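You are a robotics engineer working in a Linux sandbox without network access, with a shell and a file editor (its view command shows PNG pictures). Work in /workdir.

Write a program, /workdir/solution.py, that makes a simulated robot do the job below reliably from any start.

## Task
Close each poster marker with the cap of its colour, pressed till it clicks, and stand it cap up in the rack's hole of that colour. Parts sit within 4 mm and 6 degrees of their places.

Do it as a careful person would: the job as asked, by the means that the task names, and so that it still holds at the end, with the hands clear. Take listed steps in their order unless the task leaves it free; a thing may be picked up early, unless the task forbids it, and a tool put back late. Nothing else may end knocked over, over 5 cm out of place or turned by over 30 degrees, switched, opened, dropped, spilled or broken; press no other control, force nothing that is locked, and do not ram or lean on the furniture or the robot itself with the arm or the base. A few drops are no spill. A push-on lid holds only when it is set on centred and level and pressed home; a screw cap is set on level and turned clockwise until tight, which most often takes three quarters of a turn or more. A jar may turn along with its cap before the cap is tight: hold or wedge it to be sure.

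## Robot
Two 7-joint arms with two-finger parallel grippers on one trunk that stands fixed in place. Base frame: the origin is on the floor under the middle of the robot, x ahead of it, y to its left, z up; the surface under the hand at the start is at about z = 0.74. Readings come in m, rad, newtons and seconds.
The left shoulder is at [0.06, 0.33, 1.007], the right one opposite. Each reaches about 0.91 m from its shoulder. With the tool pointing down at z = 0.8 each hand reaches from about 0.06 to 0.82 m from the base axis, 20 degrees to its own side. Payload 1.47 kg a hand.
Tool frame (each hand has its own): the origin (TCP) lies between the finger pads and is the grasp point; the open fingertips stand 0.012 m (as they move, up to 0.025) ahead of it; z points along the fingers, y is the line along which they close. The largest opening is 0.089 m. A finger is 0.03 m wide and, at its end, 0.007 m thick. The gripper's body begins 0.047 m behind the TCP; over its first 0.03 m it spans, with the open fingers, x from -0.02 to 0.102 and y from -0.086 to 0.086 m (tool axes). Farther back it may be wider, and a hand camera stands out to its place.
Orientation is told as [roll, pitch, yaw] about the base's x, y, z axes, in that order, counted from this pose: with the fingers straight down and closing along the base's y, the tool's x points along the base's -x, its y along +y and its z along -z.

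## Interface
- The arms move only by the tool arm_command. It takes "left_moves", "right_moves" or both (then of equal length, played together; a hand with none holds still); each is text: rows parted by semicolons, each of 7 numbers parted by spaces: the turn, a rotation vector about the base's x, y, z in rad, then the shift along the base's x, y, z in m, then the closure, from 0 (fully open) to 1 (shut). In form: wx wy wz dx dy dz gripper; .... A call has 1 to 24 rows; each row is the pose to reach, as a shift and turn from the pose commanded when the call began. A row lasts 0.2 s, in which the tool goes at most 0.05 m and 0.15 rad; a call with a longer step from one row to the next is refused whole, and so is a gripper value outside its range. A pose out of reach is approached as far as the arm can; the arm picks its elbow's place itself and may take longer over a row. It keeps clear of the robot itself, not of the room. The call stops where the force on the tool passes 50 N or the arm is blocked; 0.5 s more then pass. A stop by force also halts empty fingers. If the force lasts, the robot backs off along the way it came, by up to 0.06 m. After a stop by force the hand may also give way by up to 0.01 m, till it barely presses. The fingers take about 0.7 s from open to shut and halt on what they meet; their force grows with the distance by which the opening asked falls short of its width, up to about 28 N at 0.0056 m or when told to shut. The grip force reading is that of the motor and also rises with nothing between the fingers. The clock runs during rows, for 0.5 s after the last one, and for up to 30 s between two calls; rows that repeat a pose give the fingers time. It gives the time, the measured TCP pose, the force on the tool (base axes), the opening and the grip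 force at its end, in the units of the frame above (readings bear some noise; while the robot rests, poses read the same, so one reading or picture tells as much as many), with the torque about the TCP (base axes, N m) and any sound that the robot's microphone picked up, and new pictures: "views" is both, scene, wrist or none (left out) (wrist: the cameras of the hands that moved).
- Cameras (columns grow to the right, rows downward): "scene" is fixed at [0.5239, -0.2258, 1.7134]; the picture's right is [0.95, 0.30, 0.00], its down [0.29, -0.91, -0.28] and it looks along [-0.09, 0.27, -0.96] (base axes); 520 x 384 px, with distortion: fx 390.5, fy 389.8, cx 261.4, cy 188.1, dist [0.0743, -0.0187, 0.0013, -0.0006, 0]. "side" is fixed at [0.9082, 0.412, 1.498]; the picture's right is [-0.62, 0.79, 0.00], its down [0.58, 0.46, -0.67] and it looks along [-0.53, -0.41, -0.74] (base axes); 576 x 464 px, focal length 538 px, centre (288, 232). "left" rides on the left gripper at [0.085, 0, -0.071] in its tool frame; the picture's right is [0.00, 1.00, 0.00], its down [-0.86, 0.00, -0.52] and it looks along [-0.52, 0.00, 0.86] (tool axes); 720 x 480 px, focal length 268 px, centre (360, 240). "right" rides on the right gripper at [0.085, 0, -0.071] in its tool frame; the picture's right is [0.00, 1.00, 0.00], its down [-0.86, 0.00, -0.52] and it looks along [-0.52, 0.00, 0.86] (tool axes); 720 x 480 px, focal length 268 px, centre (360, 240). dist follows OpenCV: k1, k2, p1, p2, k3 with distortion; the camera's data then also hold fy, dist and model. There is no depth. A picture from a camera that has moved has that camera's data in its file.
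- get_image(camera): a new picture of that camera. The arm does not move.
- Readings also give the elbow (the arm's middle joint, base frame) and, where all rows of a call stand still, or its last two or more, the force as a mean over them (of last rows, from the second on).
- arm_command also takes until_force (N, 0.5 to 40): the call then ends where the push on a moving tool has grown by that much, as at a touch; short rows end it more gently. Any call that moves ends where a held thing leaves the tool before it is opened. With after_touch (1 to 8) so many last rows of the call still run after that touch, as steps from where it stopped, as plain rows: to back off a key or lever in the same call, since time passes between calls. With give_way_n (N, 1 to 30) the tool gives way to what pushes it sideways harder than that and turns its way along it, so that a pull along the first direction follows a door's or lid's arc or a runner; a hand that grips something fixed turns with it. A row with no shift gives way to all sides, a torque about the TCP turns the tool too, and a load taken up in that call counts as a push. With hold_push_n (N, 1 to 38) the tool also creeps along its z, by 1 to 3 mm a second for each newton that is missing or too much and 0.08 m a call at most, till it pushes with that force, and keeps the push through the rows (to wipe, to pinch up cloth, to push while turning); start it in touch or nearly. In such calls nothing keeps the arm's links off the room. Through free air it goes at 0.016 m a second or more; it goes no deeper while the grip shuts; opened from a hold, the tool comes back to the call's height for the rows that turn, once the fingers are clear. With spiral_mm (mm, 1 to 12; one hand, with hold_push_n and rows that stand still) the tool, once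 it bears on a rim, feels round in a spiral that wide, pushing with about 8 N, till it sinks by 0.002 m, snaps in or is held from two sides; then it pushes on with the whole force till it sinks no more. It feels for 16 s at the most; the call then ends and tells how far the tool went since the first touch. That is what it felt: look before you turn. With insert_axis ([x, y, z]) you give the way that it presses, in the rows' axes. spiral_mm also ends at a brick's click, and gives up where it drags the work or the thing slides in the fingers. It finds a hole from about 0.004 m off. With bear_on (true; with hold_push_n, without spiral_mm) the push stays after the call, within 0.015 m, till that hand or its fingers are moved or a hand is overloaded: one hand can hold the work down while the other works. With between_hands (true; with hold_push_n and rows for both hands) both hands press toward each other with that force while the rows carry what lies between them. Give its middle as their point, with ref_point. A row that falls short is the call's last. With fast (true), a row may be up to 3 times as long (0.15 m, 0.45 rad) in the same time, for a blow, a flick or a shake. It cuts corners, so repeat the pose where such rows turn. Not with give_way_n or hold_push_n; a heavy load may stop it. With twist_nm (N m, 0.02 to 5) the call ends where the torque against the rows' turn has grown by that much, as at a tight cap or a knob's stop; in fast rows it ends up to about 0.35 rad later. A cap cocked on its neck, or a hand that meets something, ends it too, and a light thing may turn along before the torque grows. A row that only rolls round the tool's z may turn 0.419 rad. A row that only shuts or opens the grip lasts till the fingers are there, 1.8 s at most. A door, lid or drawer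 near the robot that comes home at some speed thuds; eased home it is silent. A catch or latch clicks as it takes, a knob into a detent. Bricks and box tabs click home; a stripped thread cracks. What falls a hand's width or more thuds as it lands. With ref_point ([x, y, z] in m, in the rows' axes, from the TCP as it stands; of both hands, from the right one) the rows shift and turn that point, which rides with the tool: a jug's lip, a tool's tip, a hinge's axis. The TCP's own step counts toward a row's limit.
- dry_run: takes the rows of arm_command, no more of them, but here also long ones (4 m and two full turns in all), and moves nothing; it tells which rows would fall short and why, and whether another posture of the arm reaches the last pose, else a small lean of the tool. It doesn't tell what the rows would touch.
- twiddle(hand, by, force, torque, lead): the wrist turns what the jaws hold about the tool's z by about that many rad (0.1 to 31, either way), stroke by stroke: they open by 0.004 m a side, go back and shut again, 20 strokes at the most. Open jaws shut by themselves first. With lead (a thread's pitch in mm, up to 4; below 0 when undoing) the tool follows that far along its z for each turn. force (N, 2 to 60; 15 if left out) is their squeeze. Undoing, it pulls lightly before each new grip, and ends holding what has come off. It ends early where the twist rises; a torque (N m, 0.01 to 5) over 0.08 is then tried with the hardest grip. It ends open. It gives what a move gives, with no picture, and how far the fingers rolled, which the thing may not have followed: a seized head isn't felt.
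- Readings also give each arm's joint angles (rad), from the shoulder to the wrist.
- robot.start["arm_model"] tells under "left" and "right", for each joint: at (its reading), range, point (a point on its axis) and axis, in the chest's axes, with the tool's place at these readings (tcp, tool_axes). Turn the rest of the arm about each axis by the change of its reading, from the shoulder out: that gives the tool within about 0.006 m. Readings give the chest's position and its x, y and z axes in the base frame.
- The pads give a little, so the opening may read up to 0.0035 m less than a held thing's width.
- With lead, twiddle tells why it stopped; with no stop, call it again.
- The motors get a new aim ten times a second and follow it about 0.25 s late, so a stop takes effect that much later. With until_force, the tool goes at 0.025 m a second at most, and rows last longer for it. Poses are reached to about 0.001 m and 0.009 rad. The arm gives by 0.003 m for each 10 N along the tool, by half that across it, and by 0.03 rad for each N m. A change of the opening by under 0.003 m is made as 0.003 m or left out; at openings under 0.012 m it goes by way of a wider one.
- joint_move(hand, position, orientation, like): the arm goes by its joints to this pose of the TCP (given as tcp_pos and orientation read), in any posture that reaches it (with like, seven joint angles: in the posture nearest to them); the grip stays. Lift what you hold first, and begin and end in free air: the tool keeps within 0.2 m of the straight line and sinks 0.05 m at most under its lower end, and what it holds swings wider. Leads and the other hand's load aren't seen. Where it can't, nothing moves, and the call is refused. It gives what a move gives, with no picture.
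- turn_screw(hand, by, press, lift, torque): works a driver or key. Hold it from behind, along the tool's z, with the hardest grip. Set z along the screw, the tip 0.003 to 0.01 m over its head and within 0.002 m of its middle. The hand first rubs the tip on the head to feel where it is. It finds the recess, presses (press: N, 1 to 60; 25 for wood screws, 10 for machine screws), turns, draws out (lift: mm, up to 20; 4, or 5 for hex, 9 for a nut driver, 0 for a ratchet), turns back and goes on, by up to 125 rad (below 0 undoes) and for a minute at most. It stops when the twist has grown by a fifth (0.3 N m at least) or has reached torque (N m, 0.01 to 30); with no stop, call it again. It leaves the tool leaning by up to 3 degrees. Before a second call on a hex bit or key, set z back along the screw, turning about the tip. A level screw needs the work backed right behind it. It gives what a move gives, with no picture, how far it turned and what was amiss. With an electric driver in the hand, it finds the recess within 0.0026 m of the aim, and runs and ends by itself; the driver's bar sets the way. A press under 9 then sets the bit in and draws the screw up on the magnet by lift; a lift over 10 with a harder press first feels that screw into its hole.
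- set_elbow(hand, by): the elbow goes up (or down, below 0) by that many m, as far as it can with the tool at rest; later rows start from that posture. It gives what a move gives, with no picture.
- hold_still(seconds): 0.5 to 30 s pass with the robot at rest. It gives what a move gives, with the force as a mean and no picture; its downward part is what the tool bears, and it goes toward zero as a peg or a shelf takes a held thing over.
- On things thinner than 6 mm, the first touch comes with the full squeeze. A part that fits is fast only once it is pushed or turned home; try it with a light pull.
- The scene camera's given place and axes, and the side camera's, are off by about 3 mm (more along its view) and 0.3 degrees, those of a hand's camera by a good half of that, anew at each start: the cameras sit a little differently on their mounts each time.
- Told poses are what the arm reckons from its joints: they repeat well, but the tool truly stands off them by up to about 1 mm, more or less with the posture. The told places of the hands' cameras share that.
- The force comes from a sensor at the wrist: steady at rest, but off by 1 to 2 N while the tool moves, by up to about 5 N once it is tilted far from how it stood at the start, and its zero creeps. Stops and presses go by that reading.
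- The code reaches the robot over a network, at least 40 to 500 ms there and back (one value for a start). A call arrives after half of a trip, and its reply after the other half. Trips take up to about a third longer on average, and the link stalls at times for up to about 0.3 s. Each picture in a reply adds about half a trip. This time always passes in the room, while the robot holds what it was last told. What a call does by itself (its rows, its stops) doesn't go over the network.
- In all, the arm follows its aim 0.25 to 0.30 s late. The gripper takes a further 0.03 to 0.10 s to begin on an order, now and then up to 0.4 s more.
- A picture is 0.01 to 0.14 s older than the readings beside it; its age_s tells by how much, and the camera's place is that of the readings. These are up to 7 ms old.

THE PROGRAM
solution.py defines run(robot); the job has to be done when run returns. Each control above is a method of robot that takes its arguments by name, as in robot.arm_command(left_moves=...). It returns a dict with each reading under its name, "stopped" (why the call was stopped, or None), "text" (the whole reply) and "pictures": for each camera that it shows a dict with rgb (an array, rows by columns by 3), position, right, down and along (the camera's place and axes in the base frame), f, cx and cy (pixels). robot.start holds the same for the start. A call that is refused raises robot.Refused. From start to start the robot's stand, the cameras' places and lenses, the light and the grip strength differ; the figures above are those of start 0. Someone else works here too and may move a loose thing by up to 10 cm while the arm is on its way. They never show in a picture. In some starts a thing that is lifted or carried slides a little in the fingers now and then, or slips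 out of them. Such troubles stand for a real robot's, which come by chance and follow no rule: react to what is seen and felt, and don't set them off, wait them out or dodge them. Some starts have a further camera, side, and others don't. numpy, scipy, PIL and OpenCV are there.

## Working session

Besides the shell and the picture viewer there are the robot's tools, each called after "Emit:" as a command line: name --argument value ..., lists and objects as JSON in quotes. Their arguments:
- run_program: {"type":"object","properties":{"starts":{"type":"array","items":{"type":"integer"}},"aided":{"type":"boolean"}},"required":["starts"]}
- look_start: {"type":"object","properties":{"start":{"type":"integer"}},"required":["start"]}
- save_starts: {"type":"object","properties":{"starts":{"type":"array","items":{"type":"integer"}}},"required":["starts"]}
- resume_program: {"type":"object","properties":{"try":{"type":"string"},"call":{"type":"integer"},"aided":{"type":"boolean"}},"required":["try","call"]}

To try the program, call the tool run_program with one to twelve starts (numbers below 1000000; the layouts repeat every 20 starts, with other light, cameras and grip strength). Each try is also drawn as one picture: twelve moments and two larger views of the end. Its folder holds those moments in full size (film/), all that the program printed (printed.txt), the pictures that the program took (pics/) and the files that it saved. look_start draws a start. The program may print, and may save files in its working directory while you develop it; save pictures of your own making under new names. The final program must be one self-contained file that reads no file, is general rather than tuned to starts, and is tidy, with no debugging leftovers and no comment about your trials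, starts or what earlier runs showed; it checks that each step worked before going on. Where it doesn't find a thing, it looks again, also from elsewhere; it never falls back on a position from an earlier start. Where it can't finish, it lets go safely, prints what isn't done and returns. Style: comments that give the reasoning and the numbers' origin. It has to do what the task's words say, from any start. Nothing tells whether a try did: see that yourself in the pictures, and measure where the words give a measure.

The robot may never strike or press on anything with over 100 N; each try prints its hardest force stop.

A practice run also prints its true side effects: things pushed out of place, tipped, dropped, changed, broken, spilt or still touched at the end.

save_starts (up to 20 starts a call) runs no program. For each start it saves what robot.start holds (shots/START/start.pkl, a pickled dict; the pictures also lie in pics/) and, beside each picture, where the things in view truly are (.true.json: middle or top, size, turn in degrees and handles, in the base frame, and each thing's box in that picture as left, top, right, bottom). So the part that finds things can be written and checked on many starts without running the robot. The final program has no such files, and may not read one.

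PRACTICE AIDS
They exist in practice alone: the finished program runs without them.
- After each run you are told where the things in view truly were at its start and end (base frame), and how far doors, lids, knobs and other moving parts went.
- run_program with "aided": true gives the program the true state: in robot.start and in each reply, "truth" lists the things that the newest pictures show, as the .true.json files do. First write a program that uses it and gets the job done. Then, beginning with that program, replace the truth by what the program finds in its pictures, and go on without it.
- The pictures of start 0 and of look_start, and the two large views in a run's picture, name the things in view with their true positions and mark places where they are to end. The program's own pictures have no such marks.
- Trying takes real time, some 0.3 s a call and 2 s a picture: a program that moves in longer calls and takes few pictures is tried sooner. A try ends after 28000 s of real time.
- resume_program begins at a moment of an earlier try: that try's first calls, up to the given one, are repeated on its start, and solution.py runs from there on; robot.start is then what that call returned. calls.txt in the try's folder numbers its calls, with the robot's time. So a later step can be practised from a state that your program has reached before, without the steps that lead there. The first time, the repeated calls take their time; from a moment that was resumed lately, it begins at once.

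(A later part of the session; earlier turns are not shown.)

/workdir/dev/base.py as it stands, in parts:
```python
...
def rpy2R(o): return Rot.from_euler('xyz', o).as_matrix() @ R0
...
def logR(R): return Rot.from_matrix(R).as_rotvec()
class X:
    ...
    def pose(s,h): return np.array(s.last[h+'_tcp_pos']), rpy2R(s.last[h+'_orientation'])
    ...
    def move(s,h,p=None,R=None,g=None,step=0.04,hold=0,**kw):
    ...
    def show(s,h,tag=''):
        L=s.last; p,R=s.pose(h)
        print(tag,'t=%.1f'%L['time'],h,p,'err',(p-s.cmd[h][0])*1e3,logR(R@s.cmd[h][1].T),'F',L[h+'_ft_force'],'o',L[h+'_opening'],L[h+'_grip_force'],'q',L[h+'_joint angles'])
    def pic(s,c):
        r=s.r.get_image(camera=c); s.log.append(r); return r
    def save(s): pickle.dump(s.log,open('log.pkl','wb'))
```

Emit:
run_program --starts '[0]' --aided true

```text
start 0: the program ran to its end; ended at 22 s after 10 calls; force stops 0; side effects: none; picture: runs/002_start0/film.png
truly, at the start (base frame, m): red poster marker middle [0.544, -0.269, 0.757], turned 90.0 degrees; orange poster marker middle [0.544, 0.206, 0.757], turned 90.0 degrees; yellow poster marker middle [0.544, -0.169, 0.757], turned 90.0 degrees; green poster marker middle [0.544, 0.298, 0.757], turned 90.0 degrees; blue poster marker middle [0.544, 0.16, 0.757], turned 90.0 degrees; purple poster marker middle [0.526, -0.219, 0.757], turned 90.0 degrees; black poster marker middle [0.526, 0.252, 0.757], turned 90.0 degrees; red poster marker cap middle [0.49, 0.036, 0.766], turned 90.0 degrees; orange poster marker cap middle [0.545, -0.072, 0.766], turned 90.0 degrees; yellow poster marker cap middle [0.545, 0.072, 0.766], turned 90.0 degrees; green poster marker cap middle [0.49, -0.036, 0.766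], turned 90.0 degrees; blue poster marker cap middle [0.49, -0.108, 0.766], turned 90.0 degrees; purple poster marker cap middle [0.49, 0.108, 0.766], turned 90.0 degrees; black poster marker cap middle [0.545, 0.0, 0.766], turned 90.0 degrees; marker work board middle [0.59, 0.0, 0.746], turned -90.0 degrees; marker rack middle [0.678, 0.0, 0.772], turned -90.0 degrees
truly, at the end (base frame, m): red poster marker middle [0.544, -0.269, 0.757], turned 90.0 degrees; orange poster marker middle [0.544, 0.206, 0.757], turned 90.0 degrees; yellow poster marker middle [0.544, -0.169, 0.757], turned 90.0 degrees; green poster marker middle [0.544, 0.298, 0.757], turned 90.0 degrees; blue poster marker middle [0.544, 0.16, 0.757], turned 90.0 degrees; purple poster marker middle [0.526, -0.219, 0.757], turned 90.0 degrees; black poster marker middle [0.526, 0.252, 0.757], turned 90.0 degrees; red poster marker cap middle [0.49, 0.036, 0.766], turned 90.0 degrees; orange poster marker cap middle [0.545, -0.072, 0.766], turned 90.0 degrees; yellow poster marker cap middle [0.545, 0.072, 0.766], turned 90.0 degrees; green poster marker cap middle [0.49, -0.036, 0.766], turned 90.0 degrees; blue poster marker cap middle [0.49, -0.108, 0.766], turned 90.0 degrees; purple poster marker cap middle [0.49, 0.108, 0.766], turned 90.0 degrees; black poster marker cap middle [0.545, 0.0, 0.766], turned 90.0 degrees; marker work board middle [0.59, 0.0, 0.746], turned -90.0 degrees; marker rack middle [0.678, 0.0, 0.772], turned -90.0 degrees
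, 'centre': [0.544, -0.269, 0.757], 'size': [0.016, 0.016, 0.128], 'yaw': 90.0, 'tilt': 90, 'foot_top_z': [0.748, 0.765]}, {'name': 'orange poster marker', 'centre': [0.544, 0.206, 0.757], 'size': [0.016, 0.016, 0.128], 'yaw': 90.0, 'tilt': 90, 'foot_top_z': [0.748, 0.765]}, {'name': 'yellow poster marker', 'centre': [0.544, -0.169, 0.757], 'size': [0.016, 0.016, 0.128], 'yaw': 90.0, 'tilt': 90, 'foot_top_z': [0.748, 0.765]}, {'name': 'green poster marker', 'centre': [0.544, 0.298, 0.757], 'size': [0.016, 0.016, 0.128], 'yaw': 90.0, 'tilt': 90, 'foot_top_z': [0.748, 0.765]}, {'name': 'blue poster marker', 'centre': [0.544, 0.16, 0.757], 'size': [0.016, 0.016, 0.128], 'yaw': 90.0, 'tilt': 90, 'foot_top_z': [0.748, 0.765]}, {'name': 'purple poster marker', 'centre': [0.526, -0.219, 0.757], 'size': [0.016, 0.016, 0.128], 'yaw': 90.0, 'tilt': 90, 'foot_top_z': [0.748, 0.765]}, {'name': 'black poster marker', 'centre': [0.526, 0.252, 0.757], 'size': [0.016, 0.016, 0.128], 'yaw': 90.0, 'tilt': 90, 'foot_top_z': [0.748, 0.765]}, {'name': 'red poster marker cap', 'centre': [0.49, 0.036, 0.766], 'size': [0.018, 0.018, 0.034], 'yaw': 90.0, 'tilt': 0, 'foot_top_z': [0.749, 0.783]}, {'name': 'orange poster marker cap', 'centre': [0.545, -0.072, 0.766], 'size': [0.018, 0.018, 0.034], 'yaw': 90.0, 'tilt': 0, 'foot_top_z': [0.749, 0.783]}, {'name': 'yellow poster marker cap', 'centre': [0.545, 0.072, 0.766], 'size': [0.018, 0.018, 0.034], 'yaw': 90.0, 'tilt': 0, 'foot_top_z': [0.749, 0.783]}, {'name': 'green poster marker cap', 'centre': [0.49, -0.036, 0.766], 'size': [0.018, 0.018, 0.034], 'yaw': 90.0, 'tilt': 0, 'foot_top_z': [0.749, 0.783]}, {'name': 'blue poster marker cap', 'centre': [0.49, -0.108, 0.766], 'size': [0.018, 0.018, 0.034], 'yaw': 90.0, 'tilt': 0, 'foot_top_z': [0.749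, 0.783]}, {'name': 'purple poster marker cap', 'centre': [0.49, 0.108, 0.766], 'size': [0.018, 0.018, 0.034], 'yaw': 90.0, 'tilt': 0, 'foot_top_z': [0.749, 0.783]}, {'name': 'black poster marker cap', 'centre': [0.545, 0.0, 0.766], 'size': [0.018, 0.018, 0.034], 'yaw': 90.0, 'tilt': 0, 'foot_top_z': [0.749, 0.783]}, {'name': 'marker work board', 'centre': [0.59, 0.0, 0.746], 'size': [0.64, 0.31, 0.012], 'yaw': -90.0, 'tilt': 0, 'foot_top_z': [0.74, 0.752]}, {'name': 'marker rack', 'centre': [0.678, 0.0, 0.772], 'size': [0.28, 0.06, 0.046], 'yaw': -90.0, 'tilt': 0, 'foot_top_z': [0.749, 0.795]}], 'pictures': {}}
taken
/workdir/runs/002_start0 ['.link', 'solution.py', 'printed.txt', 'pics']
```

```bash
cd /workdir/runs/002_start0; ls . pics; cut -c1-700 printed.txt; cat calls.txt | cut -c1-200
```

```text
.:
calls.txt
film
film.png
log.pkl
pics
printed.txt
solution.py

pics:
000_left.json
000_left.png
000_right.json
000_right.png
000_scene.json
000_scene.png
000_side.json
000_side.png
001_left.json
001_left.png
002_right.json
002_right.png
004_right.json
004_right.png
005_right.json
005_right.png
006_right.json
006_right.png
008_right.json
008_right.png
009_left.json
009_left.png
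011_left.json
011_left.png
013_side.json
013_side.png
time: 2.4
left_tcp_pos: [0.5604, 0.2301, 0.8597]
left_orientation: [0.0, 0.004, 0.0]
left_ft_force: [0.1, -0.3, 0.1]
left_moment: [0.03, -0.01, -0.01]
left_opening: 0.0888
left_grip_force: 0.1
left_joint angles: [0.571, 0.286, -0.396, 2.03, 0.145, 0.855, -3.047]
left_elbow: [0.1802, 0.2769, 1.274]
right_tcp_pos: [0.383, -0.0803, 1.0941]
right_orientation: [0.0, 0.0, 0.0]
right_ft_force: [0.0, 0.2, 0.2]
right_moment: [-0.02, -0.01, 0.0]
right_opening: 0.0888
right_grip_force: 0.1
right_joint angles: [0.773, -0.236, -0.099, 1.923, -0.023, 1.452, -2.463]
right_elbow: [0.051, -0.3459, 1.304]
left joints allow a turn about the tool's z of: [0.0, -6.283]
chest position: [-0.0001, -0.0001, 1.007]
chest axes: [[1.0, 0.0, 0.0], [0.0, 1.0, 0.0], [0.0, 0.0, 1.0]]
{'stopped': None, 'time': 2.4, 'left_tcp_pos': [0.5604, 0.2301, 0.8597], 'left_orientation': [0.0, 0.004, 0.0], 'left_ft_force': [0.1, -0.3, 0.1], 'left_moment': [0.03, -0.01, -0.01], 'left_opening': 0.0888, 'left_grip_force': 0.1, 'left_joint angles': [0.571, 0.286, -0.396, 2.03, 0.145, 0.855, -3.047], 'left_elbow': [0.1802, 0.2769, 1.274], 'right_tcp_pos': [0.383, -0.0803, 1.0941], 'right_orientation': [0.0, 0.0, 0.0], 'right_ft_force': [0.0, 0.2, 0.2], 'right_moment': [-0.02, -0.01, 0.0], 'right_opening': 0.0888, 'right_grip_force': 0.1, 'right_joint angles': [0.773, -0.236, -0.099, 1.923, -0.023, 1.452, -2.463], 'right_elbow': [0.051, -0.3459, 1.304], "left joints allow a turn about the 
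 t=5.0 right [ 0.5305 -0.0718  0.8394] err [ 0.5  0.2 -0.6] [0.    0.002 0.   ] F [0.0, 0.3, 0.3] o 0.0888 0.0 q [0.635, 0.379, -0.147, 1.937, 0.073, 0.833, -2.691]
 t=6.7 right [ 0.53   -0.0718  0.9197] err [ 0.   0.2 -0.3] [0. 0. 0.] F [0.1, 0.0, -0.1] o 0.0888 0.0 q [0.628, 0.264, -0.138, 1.85, 0.042, 1.03, -2.669]
 t=8.8 right [ 0.6805 -0.0721  0.85  ] err [ 0.5 -0.1  0. ] [-0.     0.002  0.002] F [0.1, 0.1, 0.1] o 0.0888 0.2 q [0.485, 0.838, -0.148, 1.157, 0.122, 1.157, -2.808]
 t=12.2 right [ 0.5494 -0.2198  0.8992] err [-0.6  0.2 -0.8] [0.002 0.002 0.001] F [-0.2, -0.1, -0.4] o 0.0888 0.0 q [0.703, 0.204, -0.508, 2.023, 0.124, 0.946, -1.442]
 t=15.7 right [ 0.5503 -0.22    0.8405] err [0.3 0.  0.5] [-0.0021  0.0029  0.002 ] F [0.1, 0.3, 0.1] o 0.0888 0.0 q [0.906, 0.363, -0.723, 2.07, 0.325, 0.826, -0.052]
 t=17.3 left [0.5807 0.1594 0.8002] err [ 0.7 -0.6  0.2] [0.    0.003 0.   ] F [0.2, -0.4, 0.1] o 0.0447 0.1 q [0.625, 0.503, -0.337, 1.902, 0.23, 0.775, -2.981]
 t=20.8 left [0.5501 0.1992 0.9004] err [ 0.1 -0.8  0.4] [ 0.002 -0.003  0.001] F [0.4, 0.0, 0.0] o 0.0176 0.1 q [0.888, 0.241, -0.667, 2.0, 0.18, 0.955, -1.438]
{'stopped': None, 'text': 'left hand would fall short: row 1 (row 1: the arm is stretched; short by 0.293 m and 0.0 rad; no clear posture reaches the last pose from here)', 'left hand would fall short': 'row 1 (row 1: the arm is stretched; short by 0.293 m and 0.0 rad; no clear posture reaches the last pose from here)', 'truth': [{'name': 'red poster marker', 'centre': [0.544, -0.269, 0.757], 'size': [0.016, 0.016, 0.128], 'yaw': 90.0, 'tilt': 90, 'foot_top_z': [0.748, 0.765]}, {'name': 'orange poster marker', 'centre': [0.544, 0.206, 0.757], 'size': [0.016, 0.016, 0.128], 'yaw': 90.0, 'tilt': 90, 'foot_top_z': [0.748, 0.765]}, {'name': 'yellow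 poster marker', 'centre': [0.544, -0.169, 0.757
taken
/workdir/runs/002_start0 ['.link', 'solution.py', 'printed.txt', 'pics']
1 2.4 s arm_command
2 5.0 s arm_command
3 6.7 s arm_command
4 8.8 s arm_command
5 12.2 s arm_command
6 15.7 s arm_command
7 17.3 s arm_command
8 20.8 s arm_command
9 21.4 s dry_run
10 21.7 s get_image
```

```bash
cd /workdir; cat > dev/mont.py <<'EOF'
import sys
from PIL import Image
fs=sys.argv[2:]; ims=[Image.open(f) for f in fs]; n=2 if len(ims)<=4 else 3
w=max(i.width for i in ims); h=max(i.height for i in ims)
W=Image.new('RGB',(w*n,h*((len(ims)+n-1)//n)))
for i,m in enumerate(ims): W.paste(m,((i%n)*w,(i//n)*h))
W.save(sys.argv[1])
EOF
P=runs/002_start0/pics; python3 dev/mont.py a.png $P/001_left.png $P/002_right.png $P/005_right.png $P/008_right.png; python3 dev/mont.py b.png $P/009_left.png $P/011_left.png $P/013_side.png $P/006_right.png
```

```text
(no output)
```

View /workdir/a.png

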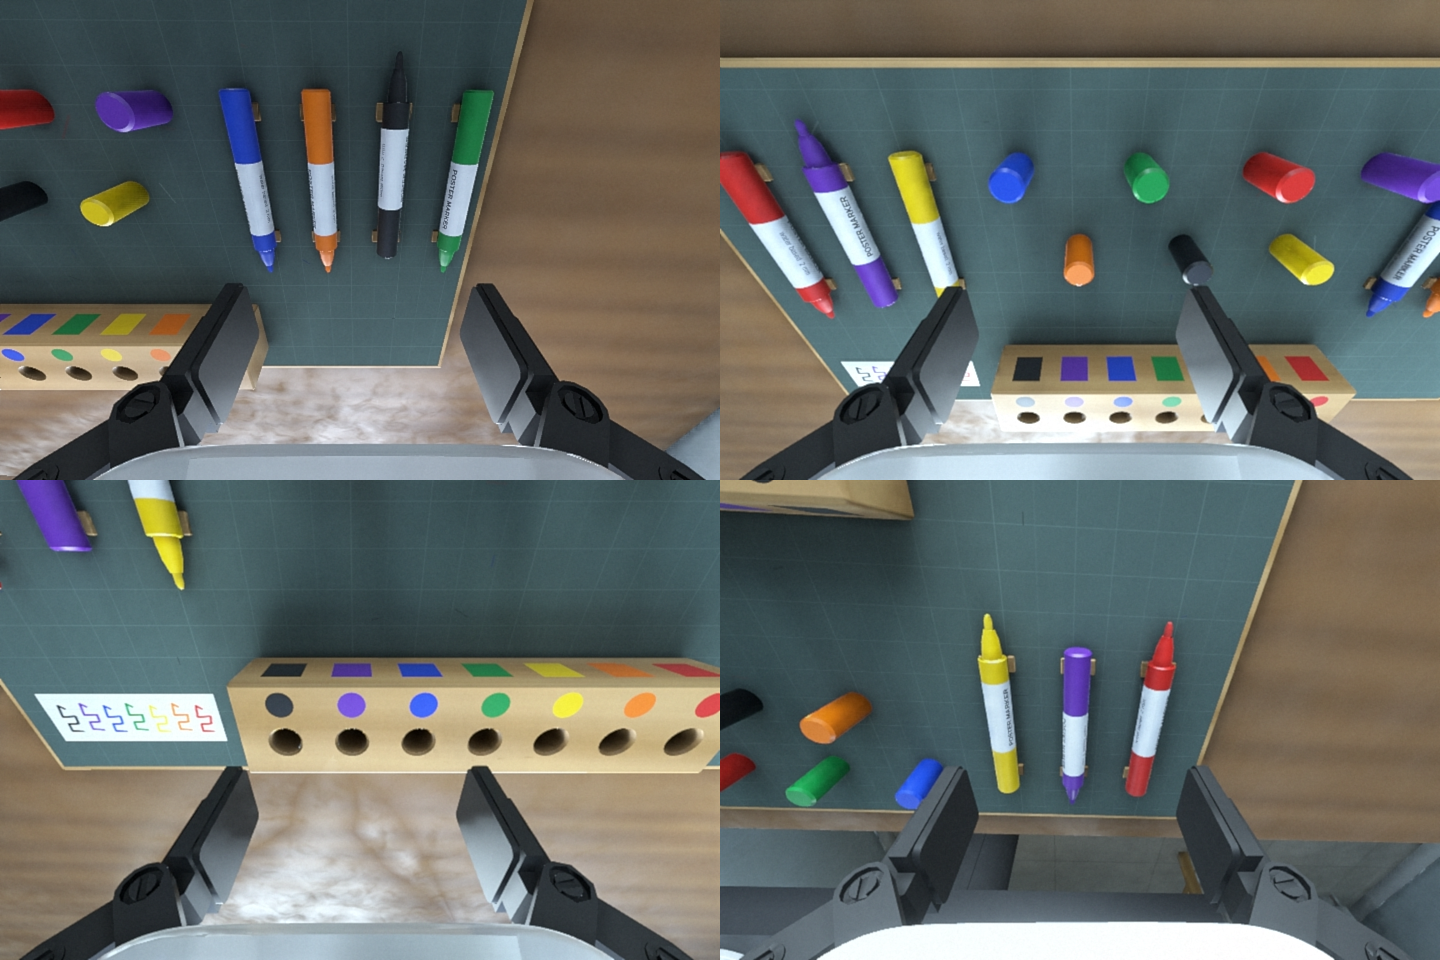

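View /workdir/b.png

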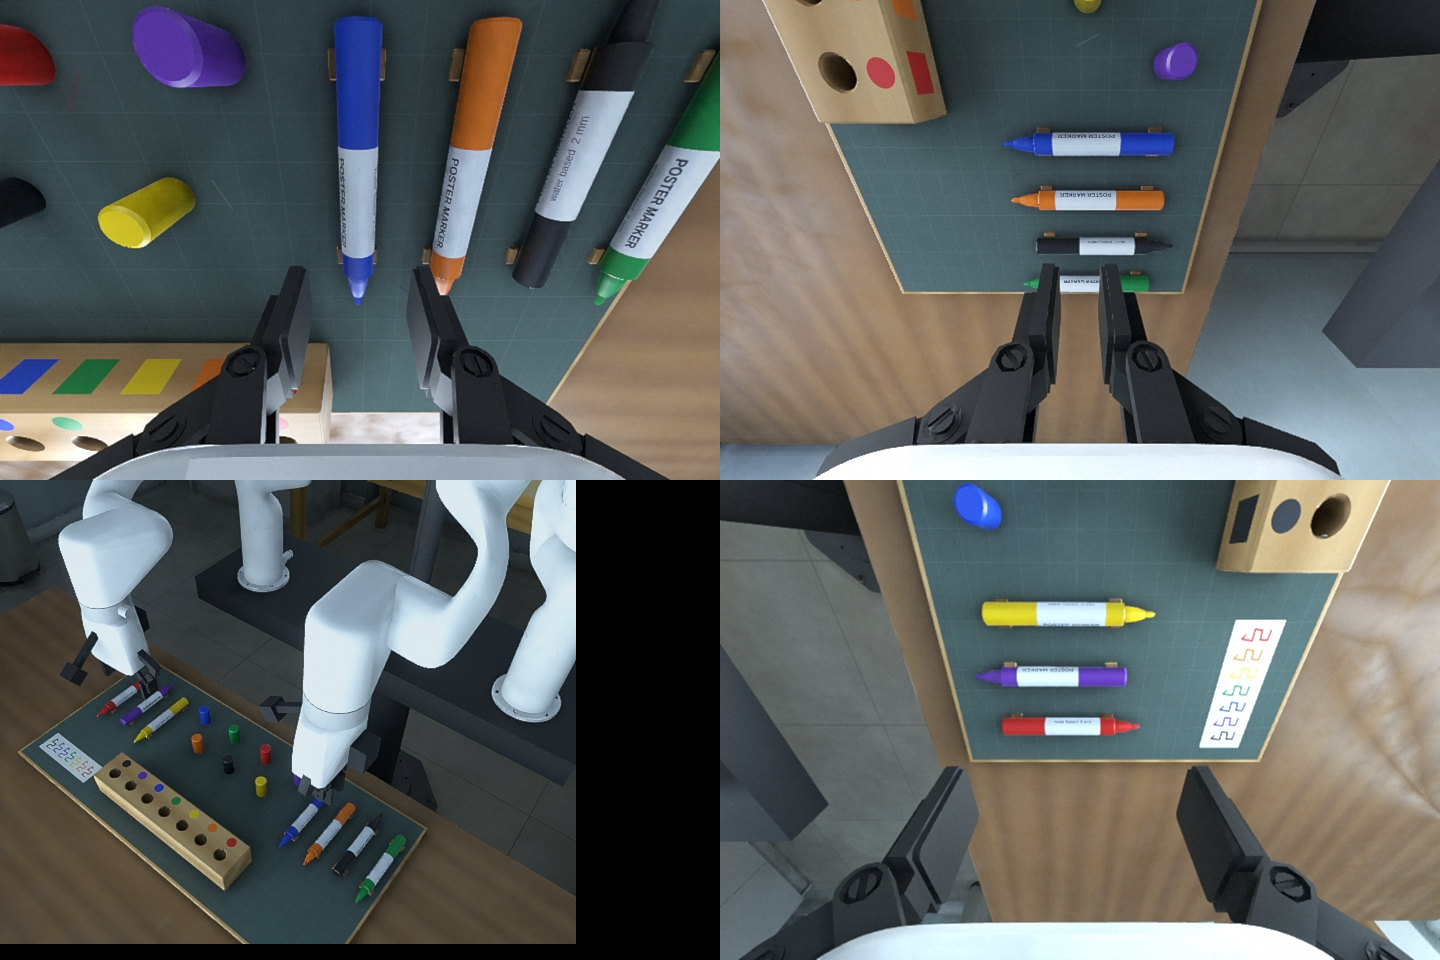

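```bash
cd /workdir; cat > dev/rect.py <<'EOF'
import json, numpy as np, cv2
from PIL import Image
def load(f):
    c=json.load(open(f+'.json')); c={k:(np.array(v) if isinstance(v,list) else v) for k,v in c.items()}
    c['rgb']=np.array(Image.open(f+'.png').convert('RGB')); return c
def proj(c,P):
    d=P-c['position']; z=d@c['along']
    return np.stack([c['cx']+c['f']*(d@c['right'])/z, c['cy']+c['f']*(d@c['down'])/z],-1)
def rect(c,o,u,v,ru,rv_,s=8000,grid=0.01):
    a=np.arange(ru[0],ru[1],1/s); b=np.arange(rv_[0],rv_[1],1/s)
    P=np.array(o)+a[None,:,None]*np.array(u)+b[:,None,None]*np.array(v)
    q=(proj(c,P)-0.5).astype(np.float32)
    im=cv2.remap(c['rgb'],q[...,0],q[...,1],cv2.INTER_CUBIC)
    for t in np.arange(np.ceil(ru[0]/grid)*grid,ru[1],grid):
        x=int((t-ru[0])*s); cv2.line(im,(x,0),(x,14),(255,255,0),1); cv2.putText(im,'%d'%round(t*1e3),(x+2,24),0,0.4,(255,255,0),1); im[::6,min(x,im.shape[1]-1)]=255
    for t in np.arange(np.ceil(rv_[0]/grid)*grid,rv_[1],grid):
        y=int((t-rv_[0])*s); cv2.putText(im,'%d'%round(t*1e3),(2,y),0,0.4,(255,255,0),1); im[min(y,im.shape[0]-1),::6]=255
    return im
EOF
python3 -c "
import sys; sys.path.insert(0,'dev')
from rect import *
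P='runs/002_start0/pics/'
a=rect(load(P+'006_right'),[0.544,-0.169,0.757],[1,0,0],[0,-1,0],(-0.08,0.08),(-0.016,0.016))
b=rect(load(P+'011_left'),[0.544,0.16,0.757],[1,0,0],[0,-1,0],(-0.08,0.08),(-0.016,0.016))
c=rect(load(P+'008_right'),[0.544,-0.169,0.757],[1,0,0],[0,-1,0],(-0.08,0.08),(-0.016,0.016))
d=rect(load(P+'005_right'),[0.678,0,0.795],[0,1,0],[1,0,0],(-0.145,0.015),(-0.035,0.035))
Image.fromarray(np.vstack([x[:,:1280] for x in (a,b,c,d)])).save('a.png')
"
```

```text
(no output)
```

View /workdir/a.png

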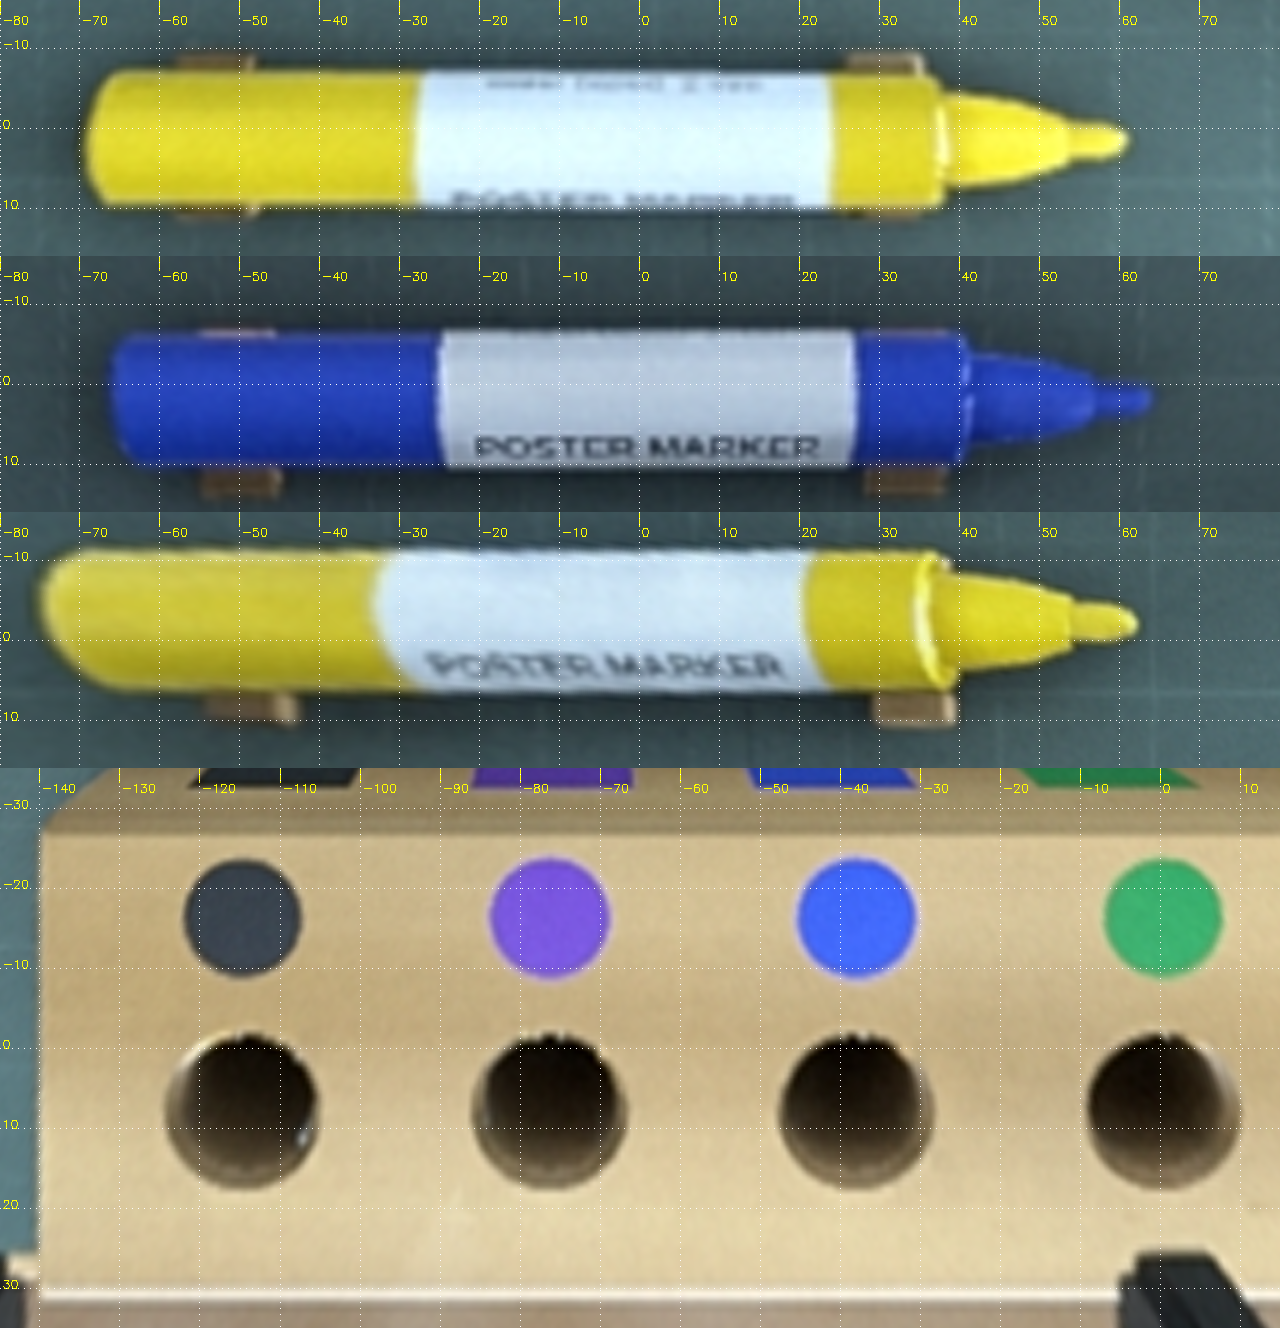

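```bash
cd /workdir; cat > dev/kin.py <<'EOF'
class Arm:
    def __init__(s, m, chest):
        s.q0=np.array(m['at']); s.lim=np.array(m['range'])
        s.pt=np.array(m['point'])+chest; s.ax=np.array(m['axis'],float); s.ax/=np.linalg.norm(s.ax,axis=1)[:,None]
        s.p=np.array(m['tcp'])+chest; s.R=Rot.from_matrix(np.array(m['tool_axes'])).as_matrix()
        s.K=np.array([np.cross(np.eye(3),a) for a in s.ax]); s.K2=s.K@s.K
    def fk(s,q):
        d=q-s.q0; Rs=np.eye(3)+np.sin(d)[:,None,None]*s.K+(1-np.cos(d))[:,None,None]*s.K2
        R=np.eye(3); t=np.zeros(3); P=np.empty((7,3)); A=np.empty((7,3))
        for i in range(7):
            P[i]=R@s.pt[i]+t; A[i]=R@s.ax[i]
            R=R@Rs[i]; t=P[i]-R@s.pt[i]
        return R@s.p+t,R@s.R,P,A
    def ik(s,p,R,q,it=100):
        q=np.array(q,float)
        for _ in range(it):
            a,B,P,A=s.fk(q); e=np.r_[p-a,0.3*logR(R@B.T)]
            if np.linalg.norm(e)<2e-4: return q
            J=np.vstack([np.cross(A,a-P).T,0.3*A.T])
            dq=J.T@np.linalg.solve(J@J.T+1e-4*np.eye(6),e); dq*=min(1,0.3/abs(dq).max())
            q=np.clip(q+dq,s.lim[:,0],s.lim[:,1])
        return None
def unit(v): v=np.array(v,float); return v/np.linalg.norm(v)
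def frame(z,x):
    z=unit(z); x=unit(np.array(x,float)-z*(z@np.array(x,float))); return np.c_[x,np.cross(z,x),z]
EOF
cat > dev/e2.py <<'EOF'
def T(r,n):
    for t in r.get('truth',[]):
        if t['name']==n: return t
def sh(x,*ns):
    r=x.last
    for n in ns:
        t=T(r,n); print('   ',n,None if t is None else (t['centre'],t['yaw'],t['tilt']))
    for l in r['text'].split('\n'):
        if not any(k in l for k in ('tcp_pos','orientation','ft_force','moment','opening','grip_force','joint','elbow','chest','time:')): print('    >',l[:300])
def run(robot):
    x=X(robot); m='blue poster marker'; c=m+' cap'
    pm=np.array(T(robot.start,m)['centre']); pc=np.array(T(robot.start,c)['centre'])
    Rm=frame([0,0,-1],[1,0,0])
    x.move('left',pm+[-0.014,0,0.15],rpy2R([0,0,1.6]),g=0.55); x.move('left',pm+[-0.014,0,0.07],Rm,views='wrist'); x.show('left')
    x.move('left',pm+[-0.014,0,0.035]);
    x.move('left',pm+[-0.014,0,0.0185],step=0.01); x.show('left'); 
    x.move('left',g=1,views='wrist'); x.show('left'); sh(x,m)
    x.move('left',pm+[-0.014,0,0.13],views='wrist'); x.show('left'); sh(x,m)
    Rc=frame([0,0,-1],[0,1,0])
    x.move('right',pc+[0,0,0.08],Rc,g=0.5,views='wrist'); x.show('right')
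    x.move('right',pc+[0,0,0.0225]); x.move('right',g=1,views='wrist'); x.show('right'); sh(x,c)
    x.move('right',pc+[0,0,0.13],views='wrist'); x.show('right'); sh(x,c)
    # marker axis a, in M: x axis through z=+0.0185, butt at x=-0.05
    lean=np.radians(30); dn=np.array([np.sin(lean),0,-np.cos(lean)])
    zM=unit(dn+[0,-1,0]); zC=unit(dn+[0,1,0]); a=-zC
    RM=frame(zM,a); RC=frame(zC,np.cross(zM,a)*np.sign(np.cross(zM,a)[0]))
    sho=np.array([0.56,0,0.90])
    pM=sho-a*0.055-zM*0.0185; pC=sho+a*0.0395
    x.move('right',pC+a*0.07,RC); x.show('right')
    x.move('left',pM,RM); x.show('left')
    x.pic('left'); x.pic('right')
    x.move('right',pC+a*0.028,views='both'); x.show('right'); sh(x,m,c); x.pic('left')
    for d in (0.02,0.014,0.010,0.007,0.005,0.003,0.001,-0.001,-0.003,-0.005,-0.007,-0.009,-0.012,-0.015,-0.018):
        x.move('right',pC+a*d,hold=2); L=x.last
        print(d,'Fr',RC.T@np.array(L['right_ft_force']),'Fl',RM.T@np.array(L['left_ft_force']),'gap',(x.pose('right')[0]-pC)@a-(x.pose('left')[0]-pM)@a); sh(x)
        if 'click' in L['text'] or L['stopped']: break
    x.pic('left'); x.pic('right'); x.last=x.pic('side') if 0 else x.last
    x.move('right',g=0.6,views='both'); sh(x,m,c); x.show('right')
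    x.move('right',pC+a*0.05,views='both'); x.pic('left'); sh(x,m,c)
    x.save()
EOF
cat dev/base.py dev/kin.py dev/e2.py > solution.py
```

```text
(no output)
```

Emit:
run_program --starts '[0]' --aided true

```text
start 0: the program ran to its end; ended at 58 s after 36 calls; force stops 0; side effects: poster blue is still touched; picture: runs/003_start0/film.png
truly, at the start (base frame, m): red poster marker middle [0.544, -0.269, 0.757], turned 90.0 degrees; orange poster marker middle [0.544, 0.206, 0.757], turned 90.0 degrees; yellow poster marker middle [0.544, -0.169, 0.757], turned 90.0 degrees; green poster marker middle [0.544, 0.298, 0.757], turned 90.0 degrees; blue poster marker middle [0.544, 0.16, 0.757], turned 90.0 degrees; purple poster marker middle [0.526, -0.219, 0.757], turned 90.0 degrees; black poster marker middle [0.526, 0.252, 0.757], turned 90.0 degrees; red poster marker cap middle [0.49, 0.036, 0.766], turned 90.0 degrees; orange poster marker cap middle [0.545, -0.072, 0.766], turned 90.0 degrees; yellow poster marker cap middle [0.545, 0.072, 0.766], turned 90.0 degrees; green poster marker cap middle [0.49, -0.036, 0.766], turned 90.0 degrees; blue poster marker cap middle [0.49, -0.108, 0.766], turned 90.0 degrees; purple poster marker cap middle [0.49, 0.108, 0.766], turned 90.0 degrees; black poster marker cap middle [0.545, 0.0, 0.766], turned 90.0 degrees; marker work board middle [0.59, 0.0, 0.746], turned -90.0 degrees; marker rack middle [0.678, 0.0, 0.772], turned -90.0 degrees
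truly, at the end (base frame, m): red poster marker middle [0.544, -0.269, 0.757], turned 90.0 degrees; orange poster marker middle [0.544, 0.206, 0.757], turned 90.0 degrees; yellow poster marker middle [0.544, -0.169, 0.757], turned 90.0 degrees; green poster marker middle [0.544, 0.298, 0.757], turned 90.0 degrees; blue poster marker middle [0.575, 0.029, 0.875], turned -3.0 degrees; purple poster marker middle [0.526, -0.219, 0.757], turned 90.0 degrees; black poster marker middle [0.526, 0.252, 0.757], turned 90.0 degrees; red poster marker cap middle [0.49, 0.036, 0.766], turned 90.0 degrees; orange poster marker cap middle [0.545, -0.072, 0.766], turned 90.0 degrees; yellow poster marker cap middle [0.545, 0.072, 0.766], turned 90.0 degrees; green poster marker cap middle [0.49, -0.036, 0.766], turned 90.0 degrees; blue poster marker cap middle [0.554, -0.013, 0.91], turned -5.0 degrees; purple poster marker cap middle [0.49, 0.108, 0.766], turned 90.0 degrees; black poster marker cap middle [0.545, 0.0, 0.766], turned 90.0 degrees; marker work board middle [0.59, 0.0, 0.746], turned -90.0 degrees; marker rack middle [0.678, 0.0, 0.772], turned -90.0 degrees
 force: [0.2, -0.45, 0.04]
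0.005 Fr [0.2098 0.1673 0.1673] Fl [-0.721   0.4732 -0.1276] gap 0.00463541064462798
    > left_mean force: [-0.14, 0.63, -0.6]
    > right_mean force: [0.2, -0.28, -0.09]
0.003 Fr [ 0.1232  0.3441 -0.0802] Fl [-0.7917  0.4732 -0.1983] gap 0.0023544022377317217
    > left_mean force: [-0.15, 0.63, -0.61]
    > right_mean force: [0.24, -0.3, -0.08]
0.001 Fr [0.2598 0.1768 0.0354] Fl [-0.6503  0.6464 -0.1983] gap 0.0011289772043412986
    > left_mean force: [-0.29, 0.55, -0.6]
    > right_mean force: [0.43, -0.3, 0.01]
-0.001 Fr [ 0.2366  0.5588 -0.8555] Fl [-1.3902  0.5    -0.1654] gap -0.00043798938595633575
    > left_mean force: [0.0, 1.05, -0.94]
    > right_mean force: [0.15, -0.79, 0.31]
-0.003 Fr [-0.0026  0.2154 -3.3202] Fl [-3.9963  0.434  -0.1049] gap -0.0004569362550545088
    > left_mean force: [1.23, 2.61, -2.29]
    > right_mean force: [-1.08, -2.39, 1.67]
-0.005 Fr [-0.1321  0.0203 -5.3537] Fl [-5.872  -0.0553  0.2152] gap -0.00044746282050543446
    > left_mean force: [2.34, 3.96, -3.79]
    > right_mean force: [-2.04, -3.72, 3.2]
-0.007 Fr [-0.2151 -0.3023 -6.242 ] Fl [-6.9276 -0.0017  0.4222] gap -0.0006052926467038956
    > left_mean force: [2.65, 4.54, -4.5]
    > right_mean force: [-2.32, -4.3, 3.81]
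-0.009 Fr [-0.2347 -0.2783 -7.915 ] Fl [-8.3532 -0.1079  0.7164] gap -0.00036727870783769163
    > left_mean force: [3.1, 5.49, -5.5]
    > right_mean force: [-3.0, -5.11, 4.78]
-0.012 Fr [-0.5873 -0.4828 -9.958 ] Fl [-10.5445  -0.2239   1.0693] gap -0.0005863457776058255
    > left_mean force: [4.29, 6.66, -6.87]
    > right_mean force: [-4.06, -6.5, 6.28]
-0.015 Fr [ -0.8729  -1.9007 -12.3659] Fl [-12.9739  -0.8962   1.8016] gap -0.0009468342036111684
    > left_mean force: [6.03, 7.8, -8.62]
    > right_mean force: [-5.9, -7.58, 8.1]
-0.018 Fr [ -1.056   -1.323  -13.9095] Fl [-14.8331  -1.0524   1.5395] gap -0.001008071447180731
    > left_mean force: [7.01, 9.23, -9.51]
    > right_mean force: [-6.8, -8.85, 8.96]
    blue poster marker ([0.575, 0.029, 0.875], -3.0, 52)
    blue poster marker cap ([0.554, -0.014, 0.91], -5.0, 58)
    > left_mean force: [1.48, 2.67, -2.67]
    > right_mean force: [-1.25, -2.28, 2.21]
 t=55.3 right [ 0.5527 -0.0156  0.9137] err [ 0.3014 -0.3972  0.534 ] [-0.0003 -0.0004  0.0014] F [0.0, -0.4, 0.1] o 0.0359 0.1 q [0.546, 0.195, -0.061, 2.173, 1.649, 0.489, -1.176]
    blue poster marker ([0.575, 0.029, 0.875], -3.0, 52)
    blue poster marker cap ([0.554, -0.013, 0.91], -5.0, 58)
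```

```bash
cd /workdir/runs/003_start0; grep -v "mean force" printed.txt | cut -c1-260 | head -42; ls pics/*.png | tr '\n' ' '
```

```text
 t=6.4 left [0.5304 0.1604 0.8271] err [0.4 0.4 0.1] [0.002  0.002  0.0036] F [0.2, -0.3, -0.1] o 0.0397 0.0 q [0.698, 0.312, -0.365, 2.098, 0.159, 0.759, 0.236]
 t=9.0 left [0.53   0.1597 0.7757] err [ 0.  -0.3  0.2] [ 0.002   0.002  -0.0016] F [0.0, 0.3, 0.0] o 0.0397 0.1 q [0.665, 0.422, -0.321, 2.117, 0.218, 0.635, 0.192]
 t=10.4 left [0.53   0.1597 0.7759] err [ 0.  -0.3  0.4] [ 0.      0.002  -0.0006] F [0.1, -0.2, 0.2] o 0.016 28.7 q [0.665, 0.421, -0.321, 2.117, 0.218, 0.635, 0.192]
    blue poster marker ([0.544, 0.16, 0.757], 90.0, 90)
 t=12.1 left [0.5298 0.1598 0.8879] err [-0.2 -0.2  0.9] [ 0.002   0.002  -0.0016] F [0.1, 0.2, -0.5] o 0.016 27.9 q [0.698, 0.202, -0.367, 2.046, 0.091, 0.911, 0.281]
    blue poster marker ([0.544, 0.16, 0.869], 90.0, 90)
 t=15.6 right [ 0.4905 -0.1083  0.8463] err [ 0.5 -0.3  0.3] [-0.003  -0.002   0.0018] F [0.1, 0.3, 0.3] o 0.0443 0.0 q [0.613, 0.213, -0.14, 2.152, 0.037, 0.778, -1.122]
 t=18.5 right [ 0.4902 -0.1079  0.7884] err [ 0.2  0.1 -0.1] [-0.003   0.     -0.0002] F [0.2, 0.1, -0.4] o 0.0181 27.7 q [0.597, 0.332, -0.12, 2.185, 0.061, 0.628, -1.138]
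    blue poster marker cap ([0.49, -0.108, 0.766], 90.0, 0)
 t=20.2 right [ 0.4891 -0.1082  0.8957] err [-0.9 -0.2 -0.3] [-0.003   0.     -0.0002] F [0.1, -0.1, -0.1] o 0.0181 28.1 q [0.595, 0.129, -0.12, 2.101, 0.016, 0.915, -1.105]
    blue poster marker cap ([0.489, -0.108, 0.873], 90.0, 0)
 t=23.7 right [ 0.5214 -0.0774  0.9673] err [0.1141 0.0282 0.2452] [-0.0029 -0.0004  0.0039] F [0.2, -0.3, 0.0] o 0.0181 27.2 q [0.499, -0.077, -0.124, 2.36, 1.408, 0.557, -1.009]
 t=27.4 left [0.573  0.052  0.8783] err [0.0953 0.0277 0.6516] [-0.0015  0.0014  0.0044] F [-0.1, 0.9, -0.7] o 0.0155 28.0 q [0.213, 0.284, 0.188, 2.154, 1.656, 0.506, -2.878]
 t=29.7 right [ 0.5363 -0.0478  0.9409] err [ 0.1649 -0.0703 -0.4351] [-0.0029 -0.0004  0.0019] F [0.6, -0.1, -0.4] o 0.0181 28.0 q [0.527, 0.054, -0.094, 2.278, 1.534, 0.52, -1.096]
    blue poster marker ([0.575, 0.029, 0.875], -3.0, 52)
    blue poster marker cap ([0.544, -0.032, 0.927], 0.0, 52)
0.02 Fr [ 0.05    0.2216 -0.3441] Fl [-0.827   0.3866 -0.1629] gap 0.02011442978148346
0.014 Fr [-0.1134  0.4217  0.1389] Fl [-0.7917  0.3    -0.0568] gap 0.013136918239969451
0.01 Fr [ 0.2232  0.1509 -0.1319] Fl [-0.827   0.3866 -0.1629] gap 0.00934578385006998
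0.007 Fr [-0.0134  0.6528 -0.3371] Fl [-0.6597  0.25   -0.0474] gap 0.007170841460351645
0.005 Fr [0.2098 0.1673 0.1673] Fl [-0.721   0.4732 -0.1276] gap 0.00463541064462798
0.003 Fr [ 0.1232  0.3441 -0.0802] Fl [-0.7917  0.4732 -0.1983] gap 0.0023544022377317217
0.001 Fr [0.2598 0.1768 0.0354] Fl [-0.6503  0.6464 -0.1983] gap 0.0011289772043412986
-0.001 Fr [ 0.2366  0.5588 -0.8555] Fl [-1.3902  0.5    -0.1654] gap -0.00043798938595633575
-0.003 Fr [-0.0026  0.2154 -3.3202] Fl [-3.9963  0.434  -0.1049] gap -0.0004569362550545088
-0.005 Fr [-0.1321  0.0203 -5.3537] Fl [-5.872  -0.0553  0.2152] gap -0.00044746282050543446
-0.007 Fr [-0.2151 -0.3023 -6.242 ] Fl [-6.9276 -0.0017  0.4222] gap -0.0006052926467038956
-0.009 Fr [-0.2347 -0.2783 -7.915 ] Fl [-8.3532 -0.1079  0.7164] gap -0.00036727870783769163
-0.012 Fr [-0.5873 -0.4828 -9.958 ] Fl [-10.5445  -0.2239   1.0693] gap -0.0005863457776058255
-0.015 Fr [ -0.8729  -1.9007 -12.3659] Fl [-12.9739  -0.8962   1.8016] gap -0.0009468342036111684
-0.018 Fr [ -1.056   -1.323  -13.9095] Fl [-14.8331  -1.0524   1.5395] gap -0.001008071447180731
    blue poster marker ([0.575, 0.029, 0.875], -3.0, 52)
    blue poster marker cap ([0.554, -0.014, 0.91], -5.0, 58)
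 t=55.3 right [ 0.5527 -0.0156  0.9137] err [ 0.3014 -0.3972  0.534 ] [-0.0003 -0.0004  0.0014] F [0.0, -0.4, 0.1] o 0.0359 0.1 q [0.546, 0.195, -0.061, 2.173, 1.649, 0.489, -1.176]
    blue poster marker ([0.575, 0.029, 0.875], -3.0, 52)
    blue poster marker cap ([0.554, -0.013, 0.91], -5.0, 58)
pics/000_left.png pics/000_right.png pics/000_scene.png pics/000_side.png pics/002_left.png pics/006_left.png pics/007_left.png pics/009_right.png pics/011_right.png pics/013_right.png pics/017_left.png pics/018_right.png pics/019_right.png pics/019_scene.png pics/020_left.png pics/040_left.png pics/041_right.png pics/042_right.png pics/042_scene.png pics/043_right.png pics/043_scene.png pics/044_left.png 
```

```bash
cd /workdir; P=runs/003_start0/pics; python3 dev/mont.py a.png $P/020_left.png $P/019_right.png $P/040_left.png $P/044_left.png; ls runs/003_start0/film; tail -12 runs/003_start0/calls.txt
```

```text
00_0s.png
01_6s.png
02_12s.png
03_19s.png
04_24s.png
05_30s.png
06_41s.png
07_47s.png
08_53s.png
09_55s.png
10_57s.png
11_58s.png
25 44.0 s arm_command
26 45.5 s arm_command
27 47.0 s arm_command
28 48.5 s arm_command
29 49.9 s arm_command
30 51.4 s arm_command
31 52.9 s arm_command
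32 53.3 s get_image
33 53.8 s get_image
34 55.3 s arm_command
35 57.1 s arm_command
36 57.8 s get_image
```

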